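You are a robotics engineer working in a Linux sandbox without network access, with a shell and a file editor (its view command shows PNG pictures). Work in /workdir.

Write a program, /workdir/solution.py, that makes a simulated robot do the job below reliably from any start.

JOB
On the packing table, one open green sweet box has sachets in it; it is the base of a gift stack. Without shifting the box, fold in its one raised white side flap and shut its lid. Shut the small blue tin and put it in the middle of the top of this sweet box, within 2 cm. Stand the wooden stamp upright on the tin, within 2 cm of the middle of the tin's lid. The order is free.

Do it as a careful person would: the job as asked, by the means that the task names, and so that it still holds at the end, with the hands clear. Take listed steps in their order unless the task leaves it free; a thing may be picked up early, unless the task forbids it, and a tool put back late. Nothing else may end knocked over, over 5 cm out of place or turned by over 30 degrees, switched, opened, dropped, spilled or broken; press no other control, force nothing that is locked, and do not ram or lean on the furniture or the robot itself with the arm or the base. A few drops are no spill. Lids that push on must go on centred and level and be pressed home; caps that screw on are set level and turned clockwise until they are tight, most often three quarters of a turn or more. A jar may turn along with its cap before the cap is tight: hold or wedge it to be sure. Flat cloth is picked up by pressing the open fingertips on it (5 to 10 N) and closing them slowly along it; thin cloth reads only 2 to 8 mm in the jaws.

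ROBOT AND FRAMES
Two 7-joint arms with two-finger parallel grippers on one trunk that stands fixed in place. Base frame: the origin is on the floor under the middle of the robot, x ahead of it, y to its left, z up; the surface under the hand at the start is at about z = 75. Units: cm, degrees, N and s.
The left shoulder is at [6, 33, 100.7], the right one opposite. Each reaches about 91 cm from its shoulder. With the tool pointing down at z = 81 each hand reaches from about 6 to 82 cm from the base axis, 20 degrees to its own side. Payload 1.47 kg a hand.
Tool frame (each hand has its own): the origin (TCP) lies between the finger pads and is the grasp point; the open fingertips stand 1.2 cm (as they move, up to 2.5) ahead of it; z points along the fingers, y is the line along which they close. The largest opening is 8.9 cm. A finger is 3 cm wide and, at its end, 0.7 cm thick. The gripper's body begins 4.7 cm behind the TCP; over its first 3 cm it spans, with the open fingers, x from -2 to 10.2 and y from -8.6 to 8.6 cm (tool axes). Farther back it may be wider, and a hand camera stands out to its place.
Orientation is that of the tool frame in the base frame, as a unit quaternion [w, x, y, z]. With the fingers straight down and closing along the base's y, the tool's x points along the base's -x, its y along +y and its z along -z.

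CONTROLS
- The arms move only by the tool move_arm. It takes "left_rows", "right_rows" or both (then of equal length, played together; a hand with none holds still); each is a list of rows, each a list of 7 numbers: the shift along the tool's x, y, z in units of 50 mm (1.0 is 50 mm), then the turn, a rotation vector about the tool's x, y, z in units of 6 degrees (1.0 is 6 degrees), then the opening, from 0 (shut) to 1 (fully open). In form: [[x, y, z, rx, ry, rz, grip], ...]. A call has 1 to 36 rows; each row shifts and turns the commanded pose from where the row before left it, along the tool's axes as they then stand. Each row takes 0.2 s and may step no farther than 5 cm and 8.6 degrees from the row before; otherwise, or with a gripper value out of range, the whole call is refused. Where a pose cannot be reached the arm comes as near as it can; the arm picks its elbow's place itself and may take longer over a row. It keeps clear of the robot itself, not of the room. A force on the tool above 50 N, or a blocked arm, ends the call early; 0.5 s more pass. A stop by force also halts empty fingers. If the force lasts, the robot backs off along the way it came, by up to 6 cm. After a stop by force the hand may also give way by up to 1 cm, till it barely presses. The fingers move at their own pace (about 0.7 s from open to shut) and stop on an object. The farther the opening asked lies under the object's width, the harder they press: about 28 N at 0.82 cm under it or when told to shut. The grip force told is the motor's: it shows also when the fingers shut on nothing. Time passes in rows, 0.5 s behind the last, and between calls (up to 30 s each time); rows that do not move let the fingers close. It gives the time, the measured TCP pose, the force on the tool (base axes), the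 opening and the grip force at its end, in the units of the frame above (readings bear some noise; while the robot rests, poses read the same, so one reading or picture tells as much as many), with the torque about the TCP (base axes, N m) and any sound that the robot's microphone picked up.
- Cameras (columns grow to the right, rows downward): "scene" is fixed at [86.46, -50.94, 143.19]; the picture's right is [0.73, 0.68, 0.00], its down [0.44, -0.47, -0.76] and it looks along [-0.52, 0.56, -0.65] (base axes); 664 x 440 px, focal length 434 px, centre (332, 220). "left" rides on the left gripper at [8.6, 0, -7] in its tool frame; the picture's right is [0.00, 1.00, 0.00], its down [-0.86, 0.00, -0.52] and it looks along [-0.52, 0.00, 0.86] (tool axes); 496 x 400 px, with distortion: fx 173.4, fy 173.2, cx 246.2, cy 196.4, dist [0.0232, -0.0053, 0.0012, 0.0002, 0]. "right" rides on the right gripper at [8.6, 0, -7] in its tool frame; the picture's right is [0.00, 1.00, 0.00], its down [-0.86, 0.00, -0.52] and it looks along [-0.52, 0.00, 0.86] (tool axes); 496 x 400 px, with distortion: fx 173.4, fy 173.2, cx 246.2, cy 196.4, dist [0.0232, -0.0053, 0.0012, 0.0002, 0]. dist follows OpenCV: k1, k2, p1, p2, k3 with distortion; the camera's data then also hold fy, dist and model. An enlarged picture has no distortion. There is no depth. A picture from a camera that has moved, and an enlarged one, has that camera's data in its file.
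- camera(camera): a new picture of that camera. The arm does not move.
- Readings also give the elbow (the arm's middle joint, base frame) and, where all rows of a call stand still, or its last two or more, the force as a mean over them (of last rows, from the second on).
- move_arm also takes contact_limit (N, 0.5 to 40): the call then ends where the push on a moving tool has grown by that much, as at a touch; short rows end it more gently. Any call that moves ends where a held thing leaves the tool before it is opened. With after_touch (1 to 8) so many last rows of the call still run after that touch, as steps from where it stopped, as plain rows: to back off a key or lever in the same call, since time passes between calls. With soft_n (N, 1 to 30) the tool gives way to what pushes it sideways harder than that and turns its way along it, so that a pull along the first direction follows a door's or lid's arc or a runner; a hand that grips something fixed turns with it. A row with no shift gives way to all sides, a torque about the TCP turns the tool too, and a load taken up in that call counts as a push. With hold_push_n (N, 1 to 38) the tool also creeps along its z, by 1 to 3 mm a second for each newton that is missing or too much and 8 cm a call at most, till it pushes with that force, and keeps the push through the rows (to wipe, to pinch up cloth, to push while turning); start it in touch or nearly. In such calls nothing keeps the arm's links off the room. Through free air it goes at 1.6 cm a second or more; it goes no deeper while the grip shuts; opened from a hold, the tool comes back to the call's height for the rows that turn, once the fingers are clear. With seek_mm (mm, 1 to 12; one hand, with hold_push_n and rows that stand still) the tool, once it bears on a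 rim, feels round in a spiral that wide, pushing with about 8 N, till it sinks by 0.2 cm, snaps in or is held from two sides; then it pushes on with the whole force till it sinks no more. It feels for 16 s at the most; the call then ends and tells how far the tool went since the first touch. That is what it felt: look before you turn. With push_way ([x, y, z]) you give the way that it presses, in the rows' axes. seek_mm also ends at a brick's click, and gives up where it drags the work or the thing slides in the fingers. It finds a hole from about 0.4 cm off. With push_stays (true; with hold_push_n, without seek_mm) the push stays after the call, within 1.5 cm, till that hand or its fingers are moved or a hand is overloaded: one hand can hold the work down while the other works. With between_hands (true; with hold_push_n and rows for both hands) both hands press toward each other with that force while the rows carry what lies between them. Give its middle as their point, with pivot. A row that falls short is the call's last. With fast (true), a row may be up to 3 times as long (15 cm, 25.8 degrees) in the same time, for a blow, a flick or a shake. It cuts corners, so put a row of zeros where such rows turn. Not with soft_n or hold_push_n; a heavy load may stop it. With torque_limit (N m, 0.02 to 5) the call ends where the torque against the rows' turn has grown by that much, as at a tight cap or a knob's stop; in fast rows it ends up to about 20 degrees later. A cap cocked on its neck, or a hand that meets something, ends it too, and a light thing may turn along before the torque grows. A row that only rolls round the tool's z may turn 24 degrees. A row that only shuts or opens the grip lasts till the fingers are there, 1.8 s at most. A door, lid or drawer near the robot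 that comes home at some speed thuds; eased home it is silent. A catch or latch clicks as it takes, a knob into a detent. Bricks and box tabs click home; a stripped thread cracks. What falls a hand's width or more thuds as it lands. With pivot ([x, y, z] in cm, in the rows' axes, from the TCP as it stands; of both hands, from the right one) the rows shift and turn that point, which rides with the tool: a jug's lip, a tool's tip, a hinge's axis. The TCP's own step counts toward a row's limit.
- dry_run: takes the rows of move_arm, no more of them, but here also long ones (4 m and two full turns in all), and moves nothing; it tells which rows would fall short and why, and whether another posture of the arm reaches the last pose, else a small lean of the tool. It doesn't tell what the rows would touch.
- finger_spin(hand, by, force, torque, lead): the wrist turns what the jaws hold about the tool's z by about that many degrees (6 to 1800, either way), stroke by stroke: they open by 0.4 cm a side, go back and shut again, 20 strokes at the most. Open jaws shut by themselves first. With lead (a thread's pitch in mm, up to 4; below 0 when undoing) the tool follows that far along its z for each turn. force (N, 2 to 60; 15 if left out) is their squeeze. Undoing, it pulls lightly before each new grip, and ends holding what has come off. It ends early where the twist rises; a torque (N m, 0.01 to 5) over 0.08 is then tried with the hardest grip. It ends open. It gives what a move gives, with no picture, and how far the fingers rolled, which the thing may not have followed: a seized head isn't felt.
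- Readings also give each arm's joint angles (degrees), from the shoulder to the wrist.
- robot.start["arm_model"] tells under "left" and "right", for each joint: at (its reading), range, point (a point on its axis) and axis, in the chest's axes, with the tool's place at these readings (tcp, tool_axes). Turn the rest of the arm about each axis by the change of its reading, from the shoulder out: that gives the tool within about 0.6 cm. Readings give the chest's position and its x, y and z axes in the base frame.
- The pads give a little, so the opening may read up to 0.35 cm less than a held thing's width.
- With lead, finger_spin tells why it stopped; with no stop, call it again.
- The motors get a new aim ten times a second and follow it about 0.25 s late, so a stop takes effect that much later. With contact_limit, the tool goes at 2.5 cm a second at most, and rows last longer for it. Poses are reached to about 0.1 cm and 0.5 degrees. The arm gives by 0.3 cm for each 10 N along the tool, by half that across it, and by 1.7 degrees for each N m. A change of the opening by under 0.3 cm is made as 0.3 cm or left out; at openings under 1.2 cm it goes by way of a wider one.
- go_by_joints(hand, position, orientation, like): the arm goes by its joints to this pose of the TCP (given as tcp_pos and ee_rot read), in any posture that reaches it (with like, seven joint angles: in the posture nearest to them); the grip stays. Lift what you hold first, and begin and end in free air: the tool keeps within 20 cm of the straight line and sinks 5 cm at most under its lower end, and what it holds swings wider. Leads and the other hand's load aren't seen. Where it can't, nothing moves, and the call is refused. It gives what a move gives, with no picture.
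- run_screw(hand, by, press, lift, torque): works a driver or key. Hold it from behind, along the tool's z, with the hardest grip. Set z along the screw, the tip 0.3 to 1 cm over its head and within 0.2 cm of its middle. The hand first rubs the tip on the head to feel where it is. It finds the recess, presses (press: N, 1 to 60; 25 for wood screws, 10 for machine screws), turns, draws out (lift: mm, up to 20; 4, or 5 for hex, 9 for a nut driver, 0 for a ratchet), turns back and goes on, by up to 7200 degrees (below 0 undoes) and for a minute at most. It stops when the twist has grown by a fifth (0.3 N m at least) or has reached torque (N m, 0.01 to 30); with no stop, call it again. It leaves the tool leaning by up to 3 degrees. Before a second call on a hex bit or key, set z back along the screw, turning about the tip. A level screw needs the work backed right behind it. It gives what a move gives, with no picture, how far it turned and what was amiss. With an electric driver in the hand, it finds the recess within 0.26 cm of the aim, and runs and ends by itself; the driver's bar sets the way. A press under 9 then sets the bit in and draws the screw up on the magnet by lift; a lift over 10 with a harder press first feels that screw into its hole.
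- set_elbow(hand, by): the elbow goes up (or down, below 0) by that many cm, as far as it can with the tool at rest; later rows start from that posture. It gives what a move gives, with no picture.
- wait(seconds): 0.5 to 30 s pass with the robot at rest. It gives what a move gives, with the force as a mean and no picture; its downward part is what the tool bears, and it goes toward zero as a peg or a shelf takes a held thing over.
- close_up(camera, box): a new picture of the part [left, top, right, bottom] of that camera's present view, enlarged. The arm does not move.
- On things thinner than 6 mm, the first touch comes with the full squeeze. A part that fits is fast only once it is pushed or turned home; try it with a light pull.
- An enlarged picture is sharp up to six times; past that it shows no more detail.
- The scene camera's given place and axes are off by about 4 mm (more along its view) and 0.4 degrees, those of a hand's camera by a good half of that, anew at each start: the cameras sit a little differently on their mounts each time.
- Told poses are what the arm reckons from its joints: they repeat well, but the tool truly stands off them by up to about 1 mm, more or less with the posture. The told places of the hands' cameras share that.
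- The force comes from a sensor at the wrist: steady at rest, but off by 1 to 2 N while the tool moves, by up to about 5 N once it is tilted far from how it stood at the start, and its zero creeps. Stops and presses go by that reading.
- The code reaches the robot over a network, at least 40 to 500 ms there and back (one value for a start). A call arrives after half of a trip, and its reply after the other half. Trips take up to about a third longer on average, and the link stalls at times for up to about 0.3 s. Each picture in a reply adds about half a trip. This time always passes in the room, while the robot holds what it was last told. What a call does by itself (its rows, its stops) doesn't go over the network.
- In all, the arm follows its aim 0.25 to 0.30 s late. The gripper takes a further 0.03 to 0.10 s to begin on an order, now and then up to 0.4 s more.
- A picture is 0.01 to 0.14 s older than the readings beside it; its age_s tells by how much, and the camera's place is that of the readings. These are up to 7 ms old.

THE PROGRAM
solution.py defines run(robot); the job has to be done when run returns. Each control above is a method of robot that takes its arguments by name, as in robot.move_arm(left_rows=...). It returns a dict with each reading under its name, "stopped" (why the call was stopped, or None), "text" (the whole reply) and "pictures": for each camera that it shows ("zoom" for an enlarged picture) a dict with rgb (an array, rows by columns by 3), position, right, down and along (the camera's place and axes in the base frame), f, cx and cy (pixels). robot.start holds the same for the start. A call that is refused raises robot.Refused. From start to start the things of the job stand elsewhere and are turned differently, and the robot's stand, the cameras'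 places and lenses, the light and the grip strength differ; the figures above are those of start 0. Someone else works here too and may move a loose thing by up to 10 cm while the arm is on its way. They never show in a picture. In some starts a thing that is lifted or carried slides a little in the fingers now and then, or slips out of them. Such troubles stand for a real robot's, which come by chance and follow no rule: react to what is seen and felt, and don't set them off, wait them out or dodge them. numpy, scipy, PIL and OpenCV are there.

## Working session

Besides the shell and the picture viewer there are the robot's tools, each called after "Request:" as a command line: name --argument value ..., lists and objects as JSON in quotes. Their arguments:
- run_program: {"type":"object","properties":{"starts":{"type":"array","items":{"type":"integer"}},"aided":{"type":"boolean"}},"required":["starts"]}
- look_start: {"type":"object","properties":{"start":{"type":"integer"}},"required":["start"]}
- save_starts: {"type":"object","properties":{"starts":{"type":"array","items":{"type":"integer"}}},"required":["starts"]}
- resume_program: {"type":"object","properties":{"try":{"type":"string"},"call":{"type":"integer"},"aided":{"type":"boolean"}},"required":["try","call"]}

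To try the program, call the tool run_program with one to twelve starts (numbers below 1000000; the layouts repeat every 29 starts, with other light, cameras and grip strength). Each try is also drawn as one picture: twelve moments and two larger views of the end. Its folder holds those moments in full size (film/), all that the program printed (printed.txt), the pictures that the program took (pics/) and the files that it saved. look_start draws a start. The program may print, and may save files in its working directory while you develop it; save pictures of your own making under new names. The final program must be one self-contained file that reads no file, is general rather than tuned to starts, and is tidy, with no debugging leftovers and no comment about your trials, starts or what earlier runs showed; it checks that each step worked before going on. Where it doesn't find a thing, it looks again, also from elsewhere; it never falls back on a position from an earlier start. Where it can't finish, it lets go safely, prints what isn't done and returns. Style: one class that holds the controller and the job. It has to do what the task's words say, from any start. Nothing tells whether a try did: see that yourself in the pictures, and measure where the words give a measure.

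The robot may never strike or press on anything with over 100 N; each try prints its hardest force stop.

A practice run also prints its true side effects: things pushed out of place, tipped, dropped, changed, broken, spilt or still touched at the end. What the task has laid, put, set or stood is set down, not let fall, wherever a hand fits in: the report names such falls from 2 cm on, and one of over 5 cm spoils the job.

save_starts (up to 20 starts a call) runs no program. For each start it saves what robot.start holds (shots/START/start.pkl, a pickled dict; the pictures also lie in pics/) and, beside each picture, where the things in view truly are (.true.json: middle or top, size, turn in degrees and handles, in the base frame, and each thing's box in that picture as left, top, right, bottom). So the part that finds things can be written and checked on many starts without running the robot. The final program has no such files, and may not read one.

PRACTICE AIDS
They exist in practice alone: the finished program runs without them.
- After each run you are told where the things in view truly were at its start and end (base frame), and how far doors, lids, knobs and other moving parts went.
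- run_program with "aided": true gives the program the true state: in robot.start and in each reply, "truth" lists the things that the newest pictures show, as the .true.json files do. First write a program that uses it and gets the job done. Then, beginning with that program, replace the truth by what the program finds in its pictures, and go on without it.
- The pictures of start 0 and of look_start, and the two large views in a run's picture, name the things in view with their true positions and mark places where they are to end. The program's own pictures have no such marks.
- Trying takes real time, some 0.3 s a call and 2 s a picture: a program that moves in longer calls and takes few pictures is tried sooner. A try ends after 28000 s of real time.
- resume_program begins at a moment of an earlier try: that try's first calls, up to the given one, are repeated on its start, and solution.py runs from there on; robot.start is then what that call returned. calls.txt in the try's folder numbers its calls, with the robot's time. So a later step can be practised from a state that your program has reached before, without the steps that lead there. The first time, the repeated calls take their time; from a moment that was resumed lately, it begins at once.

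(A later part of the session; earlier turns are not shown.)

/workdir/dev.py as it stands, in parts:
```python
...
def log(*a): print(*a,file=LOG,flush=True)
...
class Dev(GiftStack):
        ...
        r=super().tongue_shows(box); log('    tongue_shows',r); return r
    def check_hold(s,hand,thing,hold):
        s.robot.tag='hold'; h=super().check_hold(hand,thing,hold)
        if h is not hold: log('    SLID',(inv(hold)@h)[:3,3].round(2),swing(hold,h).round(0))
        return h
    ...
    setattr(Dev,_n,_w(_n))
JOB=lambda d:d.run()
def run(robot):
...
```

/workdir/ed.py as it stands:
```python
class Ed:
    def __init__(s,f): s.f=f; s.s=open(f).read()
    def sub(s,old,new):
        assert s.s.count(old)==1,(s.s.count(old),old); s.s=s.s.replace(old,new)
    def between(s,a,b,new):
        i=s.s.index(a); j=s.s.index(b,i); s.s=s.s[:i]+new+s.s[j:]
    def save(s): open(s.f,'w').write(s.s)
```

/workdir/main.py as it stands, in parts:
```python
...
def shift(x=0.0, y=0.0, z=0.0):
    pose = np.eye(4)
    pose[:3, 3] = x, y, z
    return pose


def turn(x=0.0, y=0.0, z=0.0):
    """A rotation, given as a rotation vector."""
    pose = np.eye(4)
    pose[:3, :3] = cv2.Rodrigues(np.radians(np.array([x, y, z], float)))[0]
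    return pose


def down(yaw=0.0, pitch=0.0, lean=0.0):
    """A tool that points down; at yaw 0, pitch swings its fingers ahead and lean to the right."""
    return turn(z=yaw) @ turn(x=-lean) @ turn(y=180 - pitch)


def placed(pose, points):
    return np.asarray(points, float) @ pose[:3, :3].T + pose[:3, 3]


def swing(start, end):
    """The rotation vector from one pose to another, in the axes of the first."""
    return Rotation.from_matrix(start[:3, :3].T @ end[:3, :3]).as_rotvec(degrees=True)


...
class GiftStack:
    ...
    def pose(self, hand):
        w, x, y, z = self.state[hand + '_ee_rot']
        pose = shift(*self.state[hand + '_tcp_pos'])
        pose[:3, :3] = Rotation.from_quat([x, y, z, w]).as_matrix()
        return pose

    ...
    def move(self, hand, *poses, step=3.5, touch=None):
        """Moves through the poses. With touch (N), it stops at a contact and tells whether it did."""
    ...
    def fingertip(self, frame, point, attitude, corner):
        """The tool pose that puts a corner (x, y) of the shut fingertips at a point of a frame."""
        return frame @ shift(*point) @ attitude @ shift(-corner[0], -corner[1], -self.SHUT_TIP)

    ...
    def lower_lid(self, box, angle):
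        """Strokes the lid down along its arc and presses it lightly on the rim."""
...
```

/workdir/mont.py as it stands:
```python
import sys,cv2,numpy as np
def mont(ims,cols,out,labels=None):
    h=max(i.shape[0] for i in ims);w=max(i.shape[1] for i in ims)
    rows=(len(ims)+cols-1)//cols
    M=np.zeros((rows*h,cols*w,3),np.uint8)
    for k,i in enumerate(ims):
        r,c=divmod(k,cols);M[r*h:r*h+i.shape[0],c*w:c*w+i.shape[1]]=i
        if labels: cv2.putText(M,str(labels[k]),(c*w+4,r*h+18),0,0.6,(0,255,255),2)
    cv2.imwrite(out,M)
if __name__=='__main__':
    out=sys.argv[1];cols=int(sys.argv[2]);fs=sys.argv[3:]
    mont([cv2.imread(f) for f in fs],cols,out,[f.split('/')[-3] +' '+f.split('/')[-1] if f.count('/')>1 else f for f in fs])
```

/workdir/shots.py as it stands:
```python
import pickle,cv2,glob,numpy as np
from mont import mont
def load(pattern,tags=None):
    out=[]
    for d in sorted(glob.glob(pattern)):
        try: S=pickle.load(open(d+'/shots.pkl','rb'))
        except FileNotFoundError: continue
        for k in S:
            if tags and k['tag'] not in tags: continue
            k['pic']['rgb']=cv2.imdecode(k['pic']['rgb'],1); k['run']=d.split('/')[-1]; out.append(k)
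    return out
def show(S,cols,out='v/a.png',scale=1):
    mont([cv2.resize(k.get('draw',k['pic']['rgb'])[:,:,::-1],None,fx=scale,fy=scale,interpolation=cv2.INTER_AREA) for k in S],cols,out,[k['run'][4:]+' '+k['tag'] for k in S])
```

Request:
run_program --starts '[1,12,27,8]' --aided true

```text
start 1: the program ran to its end; ended at 196 s after 69 calls; force stops 0; side effects: none; picture: runs/014_start1/film.png
truly, at the start (base frame, cm): right packed box right dust flap middle [55.7, 10.5, 82.2], turned to 29.9 degrees (shut 0.0, open 150.0); right packed box lid middle [56.9, 17.2, 86.5], turned to 66.0 degrees (shut 0.0, open 115.0); ink pad lid middle [47.5, -11.8, 79.3], turned to 49.9 degrees (shut 0.0, open 135.0); ink pad middle [48.9, -11.9, 75.7], turned 86.0 degrees; right packed box top top [56.9, 17.2, 86.6], turned -75.0 degrees; rubber stamp middle [68.9, -33.2, 78.9], turned -94.0 degrees; right packed box tuck flap middle [54.0, 16.4, 91.7], turned to 62.1 degrees (shut 10.0, open 80.0); right packed box left dust flap middle [52.5, 22.1, 81.5], turned to -0.0 degrees (shut 0.0, open 150.0); sweet sachet middle [54.1, 16.5, 77.8], turned 16.0 degrees; packed sweet box middle [53.8, 16.3, 78.3], turned -75.0 degrees; sweet sachet middle [54.1, 16.5, 77.2], turned 16.0 degrees; sweet sachet middle [54.1, 16.5, 76.6], turned 16.0 degrees
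truly, at the end (base frame, cm): right packed box right dust flap middle [55.9, 10.6, 81.5], turned to -0.0 degrees (shut 0.0, open 150.0); right packed box lid middle [54.1, 16.3, 81.7], turned to 0.9 degrees (shut 0.0, open 115.0); ink pad lid middle [47.5, -11.8, 79.3], turned to 49.9 degrees (shut 0.0, open 135.0); ink pad middle [48.9, -11.9, 75.7], turned 86.0 degrees; right packed box top top [54.0, 16.3, 81.8], turned -74.0 degrees; rubber stamp middle [68.9, -33.2, 78.9], turned -94.0 degrees; right packed box tuck flap middle [48.3, 14.7, 81.2], turned to 64.8 degrees (shut 10.0, open 80.0); right packed box left dust flap middle [52.7, 22.1, 81.5], turned to -0.0 degrees (shut 0.0, open 150.0); sweet sachet middle [54.3, 16.5, 77.8], turned 16.0 degrees; packed sweet box middle [54.0, 16.3, 78.3], turned -74.0 degrees; sweet sachet middle [54.3, 16.5, 77.2], turned 16.0 degrees; sweet sachet middle [54.3, 16.5, 76.6], turned 16.0 degrees; sweet sachet middle [54.3, 17.5, 75.5], turned 16.0 degrees; sweet sachet middle [64.9, 9.9, 75.3], turned 144.0 degrees; sweet sachet middle [70.9, 20.8, 75.8], turned -55.0 degrees
truly, parts that move: right packed box right dust flap turns from 0 (shut) to 150 (open) degrees: 29.9 at the start, -0 to 29.9 on the way, -0 at the end; right packed box lid turns from 0 (shut) to 115 (open) degrees: 66 at the start, 0.5 to 66 on the way, 0.9 at the end; ink pad lid turns from 0 (shut) to 135 (open) degrees: 49.9 at the start, 49.9 to 49.9 on the way, 49.9 at the end; right packed box tuck flap turns from 10 (shut) to 80 (open) degrees: 62.1 at the start, 62 to 73.4 on the way, 64.8 at the end; right packed box left dust flap turns from 0 (shut) to 150 (open) degrees: -0 at the start, -0 to -0 on the way, -0 at the end

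start 12: the program ran to its end; ended at 145 s after 52 calls; force stops 0; side effects: none; picture: runs/014_start12/film.png
truly, at the start (base frame, cm): right packed box right dust flap middle [53.1, 7.3, 82.2], turned to 29.9 degrees (shut 0.0, open 150.0); right packed box lid middle [54.1, 14.0, 86.5], turned to 66.0 degrees (shut 0.0, open 115.0); ink pad lid middle [45.9, -11.5, 79.3], turned to 49.9 degrees (shut 0.0, open 135.0); ink pad middle [47.3, -11.6, 75.7], turned 88.0 degrees; right packed box top top [54.1, 14.0, 86.6], turned -73.0 degrees; rubber stamp middle [59.9, -2.3, 78.9], turned -92.0 degrees; right packed box tuck flap middle [51.2, 13.1, 91.7], turned to 62.1 degrees (shut 10.0, open 80.0); right packed box left dust flap middle [49.5, 18.8, 81.5], turned to -0.0 degrees (shut 0.0, open 150.0); sweet sachet middle [51.3, 13.2, 77.8], turned 18.0 degrees; packed sweet box middle [51.0, 13.0, 78.3], turned -73.0 degrees; sweet sachet middle [51.3, 13.2, 77.2], turned 18.0 degrees; sweet sachet middle [51.3, 13.2, 76.6], turned 18.0 degrees; sweet sachet middle [51.3, 13.2, 76.1], turned 18.0 degrees; sweet sachet middle [62.4, 7.0, 75.3], turned 146.0 degrees; sweet sachet middle [68.0, 18.1, 75.8], turned -53.0 degrees; sweet sachet middle [69.8, 27.0, 77.1], turned -69.0 degrees
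truly, at the end (base frame, cm): right packed box right dust flap middle [52.8, 7.3, 81.5], turned to -0.0 degrees (shut 0.0, open 150.0); right packed box lid middle [50.8, 12.9, 81.7], turned to 0.9 degrees (shut 0.0, open 115.0); ink pad lid middle [45.9, -11.5, 79.3], turned to 49.9 degrees (shut 0.0, open 135.0); ink pad middle [47.3, -11.6, 75.7], turned 88.0 degrees; right packed box top top [50.8, 12.9, 81.8], turned -72.0 degrees; rubber stamp middle [59.9, -2.3, 78.9], turned -92.0 degrees; right packed box left dust flap middle [49.2, 18.6, 81.5], turned to -0.0 degrees (shut 0.0, open 150.0); right packed box tuck flap middle [45.1, 11.1, 81.2], turned to 64.5 degrees (shut 10.0, open 80.0); sweet sachet middle [51.0, 13.1, 77.8], turned 18.0 degrees; packed sweet box middle [50.8, 12.9, 78.3], turned -72.0 degrees; sweet sachet middle [51.0, 13.1, 77.2], turned 18.0 degrees; sweet sachet middle [51.0, 13.1, 76.6], turned 18.0 degrees; sweet sachet middle [51.0, 13.1, 76.1], turned 18.0 degrees; sweet sachet middle [51.0, 14.1, 75.5], turned 18.0 degrees; sweet sachet middle [62.4, 7.0, 75.3], turned 146.0 degrees; sweet sachet middle [68.0, 18.1, 75.8], turned -53.0 degrees
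truly, parts that move: right packed box right dust flap turns from 0 (shut) to 150 (open) degrees: 29.9 at the start, -0 to 29.9 on the way, -0 at the end; right packed box lid turns from 0 (shut) to 115 (open) degrees: 66 at the start, 0.6 to 66 on the way, 0.9 at the end; ink pad lid turns from 0 (shut) to 135 (open) degrees: 49.9 at the start, 49.9 to 49.9 on the way, 49.9 at the end; right packed box tuck flap turns from 10 (shut) to 80 (open) degrees: 62.1 at the start, 58.2 to 71 on the way, 64.5 at the end; right packed box left dust flap turns from 0 (shut) to 150 (open) degrees: -0 at the start, -0 to -0 on the way, -0 at the end

start 27: the program ran to its end; ended at 48 s after 18 calls; force stops 0; side effects: none; picture: runs/014_start27/film.png
truly, at the start (base frame, cm): right packed box right dust flap middle [50.6, 20.7, 82.2], turned to 29.9 degrees (shut 0.0, open 150.0); right packed box lid middle [50.7, 27.5, 86.5], turned to 66.0 degrees (shut 0.0, open 115.0); ink pad lid middle [45.5, 0.7, 79.3], turned to 49.9 degrees (shut 0.0, open 135.0); ink pad middle [46.9, 0.9, 75.7], turned 96.0 degrees; right packed box top top [50.7, 27.5, 86.6], turned -65.0 degrees; rubber stamp middle [83.3, 8.7, 78.9], turned -84.0 degrees; right packed box tuck flap middle [48.0, 26.2, 91.7], turned to 62.1 degrees (shut 10.0, open 80.0); right packed box left dust flap middle [45.5, 31.6, 81.5], turned to -0.0 degrees (shut 0.0, open 150.0); sweet sachet middle [48.0, 26.4, 77.8], turned 26.0 degrees; packed sweet box middle [47.8, 26.1, 78.3], turned -65.0 degrees; sweet sachet middle [48.0, 26.4, 77.2], turned 26.0 degrees; sweet sachet middle [48.0, 26.4, 76.6], turned 26.0 degrees; sweet sachet middle [48.0, 26.4, 76.1], turned 26.0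 degrees; sweet sachet middle [59.9, 21.6, 75.3], turned 153.0 degrees; sweet sachet middle [63.9, 33.5, 75.8], turned -45.0 degrees; sweet sachet middle [66.2, 29.4, 76.1], turned -36.0 degrees
truly, at the end (base frame, cm): right packed box right dust flap middle [50.6, 20.8, 81.5], turned to -0.0 degrees (shut 0.0, open 150.0); right packed box lid middle [47.9, 26.1, 81.7], turned to 0.8 degrees (shut 0.0, open 115.0); ink pad lid middle [45.5, 0.7, 79.3], turned to 49.9 degrees (shut 0.0, open 135.0); ink pad middle [46.9, 0.9, 75.7], turned 96.0 degrees; right packed box top top [47.8, 26.1, 81.8], turned -65.0 degrees; rubber stamp middle [83.3, 8.7, 78.9], turned -84.0 degrees; right packed box tuck flap middle [42.4, 23.6, 81.3], turned to 66.5 degrees (shut 10.0, open 80.0); right packed box left dust flap middle [45.5, 31.6, 81.5], turned to -0.0 degrees (shut 0.0, open 150.0); sweet sachet middle [48.0, 26.3, 77.8], turned 26.0 degrees; packed sweet box middle [47.8, 26.1, 78.3], turned -65.0 degrees; sweet sachet middle [48.0, 26.3, 77.2], turned 26.0 degrees; sweet sachet middle [48.0, 26.3, 76.6], turned 26.0 degrees; sweet sachet middle [48.0, 26.3, 76.1], turned 26.0 degrees; sweet sachet middle [48.0, 27.3, 75.5], turned 26.0 degrees; sweet sachet middle [59.9, 21.6, 75.3], turned 153.0 degrees; sweet sachet middle [63.9, 33.5, 75.8], turned -45.0 degrees
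truly, parts that move: right packed box right dust flap turns from 0 (shut) to 150 (open) degrees: 29.9 at the start, -0 to 29.9 on the way, -0 at the end; right packed box lid turns from 0 (shut) to 115 (open) degrees: 66 at the start, 0.7 to 66 on the way, 0.8 at the end; ink pad lid turns from 0 (shut) to 135 (open) degrees: 49.9 at the start, 49.9 to 49.9 on the way, 49.9 at the end; right packed box tuck flap turns from 10 (shut) to 80 (open) degrees: 62.1 at the start, 62.1 to 67.7 on the way, 66.5 at the end; right packed box left dust flap turns from 0 (shut) to 150 (open) degrees: -0 at the start, -0 to -0 on the way, -0 at the end

start 8: the program ran to its end; ended at 198 s after 69 calls; force stops 0; side effects: none; picture: runs/014_start8/film.png
truly, at the start (base frame, cm): right packed box right dust flap middle [59.8, 12.3, 82.2], turned to 29.9 degrees (shut 0.0, open 150.0); right packed box lid middle [60.4, 19.1, 86.5], turned to 66.0 degrees (shut 0.0, open 115.0); ink pad lid middle [53.8, -10.7, 79.3], turned to 49.9 degrees (shut 0.0, open 135.0); ink pad middle [55.2, -10.6, 75.7], turned 91.0 degrees; right packed box top top [60.4, 19.1, 86.6], turned -69.0 degrees; rubber stamp middle [91.8, -24.4, 78.9], turned -89.0 degrees; right packed box tuck flap middle [57.6, 18.0, 91.7], turned to 62.1 degrees (shut 10.0, open 80.0); right packed box left dust flap middle [55.6, 23.6, 81.5], turned to -0.0 degrees (shut 0.0, open 150.0); sweet sachet middle [57.7, 18.2, 77.8], turned 21.0 degrees; packed sweet box middle [57.4, 17.9, 78.3], turned -69.0 degrees; sweet sachet middle [57.7, 18.2, 77.2], turned 21.0 degrees; sweet sachet middle [57.7, 18.2, 76.6], turned 21.0 degrees; sweet sachet middle [57.7, 18.2, 76.1], turned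 21.0 degrees; sweet sachet middle [57.7, 19.2, 75.5], turned 21.0 degrees; sweet sachet middle [69.1, 12.6, 75.3], turned 149.0 degrees; sweet sachet middle [74.0, 24.1, 75.8], turned -50.0 degrees
truly, at the end (base frame, cm): right packed box right dust flap middle [59.9, 12.5, 81.5], turned to -0.0 degrees (shut 0.0, open 150.0); right packed box lid middle [57.6, 17.9, 81.7], turned to 0.9 degrees (shut 0.0, open 115.0); ink pad lid middle [53.8, -10.7, 79.3], turned to 49.9 degrees (shut 0.0, open 135.0); ink pad middle [55.2, -10.6, 75.7], turned 91.0 degrees; right packed box top top [57.5, 17.9, 81.8], turned -69.0 degrees; rubber stamp middle [91.8, -24.4, 78.9], turned -89.0 degrees; right packed box tuck flap middle [51.9, 15.8, 81.2], turned to 64.1 degrees (shut 10.0, open 80.0); right packed box left dust flap middle [55.6, 23.6, 81.5], turned to -0.0 degrees (shut 0.0, open 150.0); sweet sachet middle [57.7, 18.2, 77.8], turned 21.0 degrees; packed sweet box middle [57.5, 17.9, 78.3], turned -69.0 degrees; sweet sachet middle [57.7, 18.2, 77.2], turned 21.0 degrees; sweet sachet middle [69.1, 12.6, 75.3], turned 149.0 degrees
truly, parts that move: right packed box right dust flap turns from 0 (shut) to 150 (open) degrees: 29.9 at the start, -0 to 29.9 on the way, -0 at the end; right packed box lid turns from 0 (shut) to 115 (open) degrees: 66 at the start, 0.6 to 66 on the way, 0.9 at the end; ink pad lid turns from 0 (shut) to 135 (open) degrees: 49.9 at the start, 49.9 to 49.9 on the way, 49.9 at the end; right packed box tuck flap turns from 10 (shut) to 80 (open) degrees: 62.1 at the start, 62.1 to 72.5 on the way, 64.1 at the end; right packed box left dust flap turns from 0 (shut) to 150 (open) degrees: -0 at the start, -0 to -0 on the way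, -0 at the end
```

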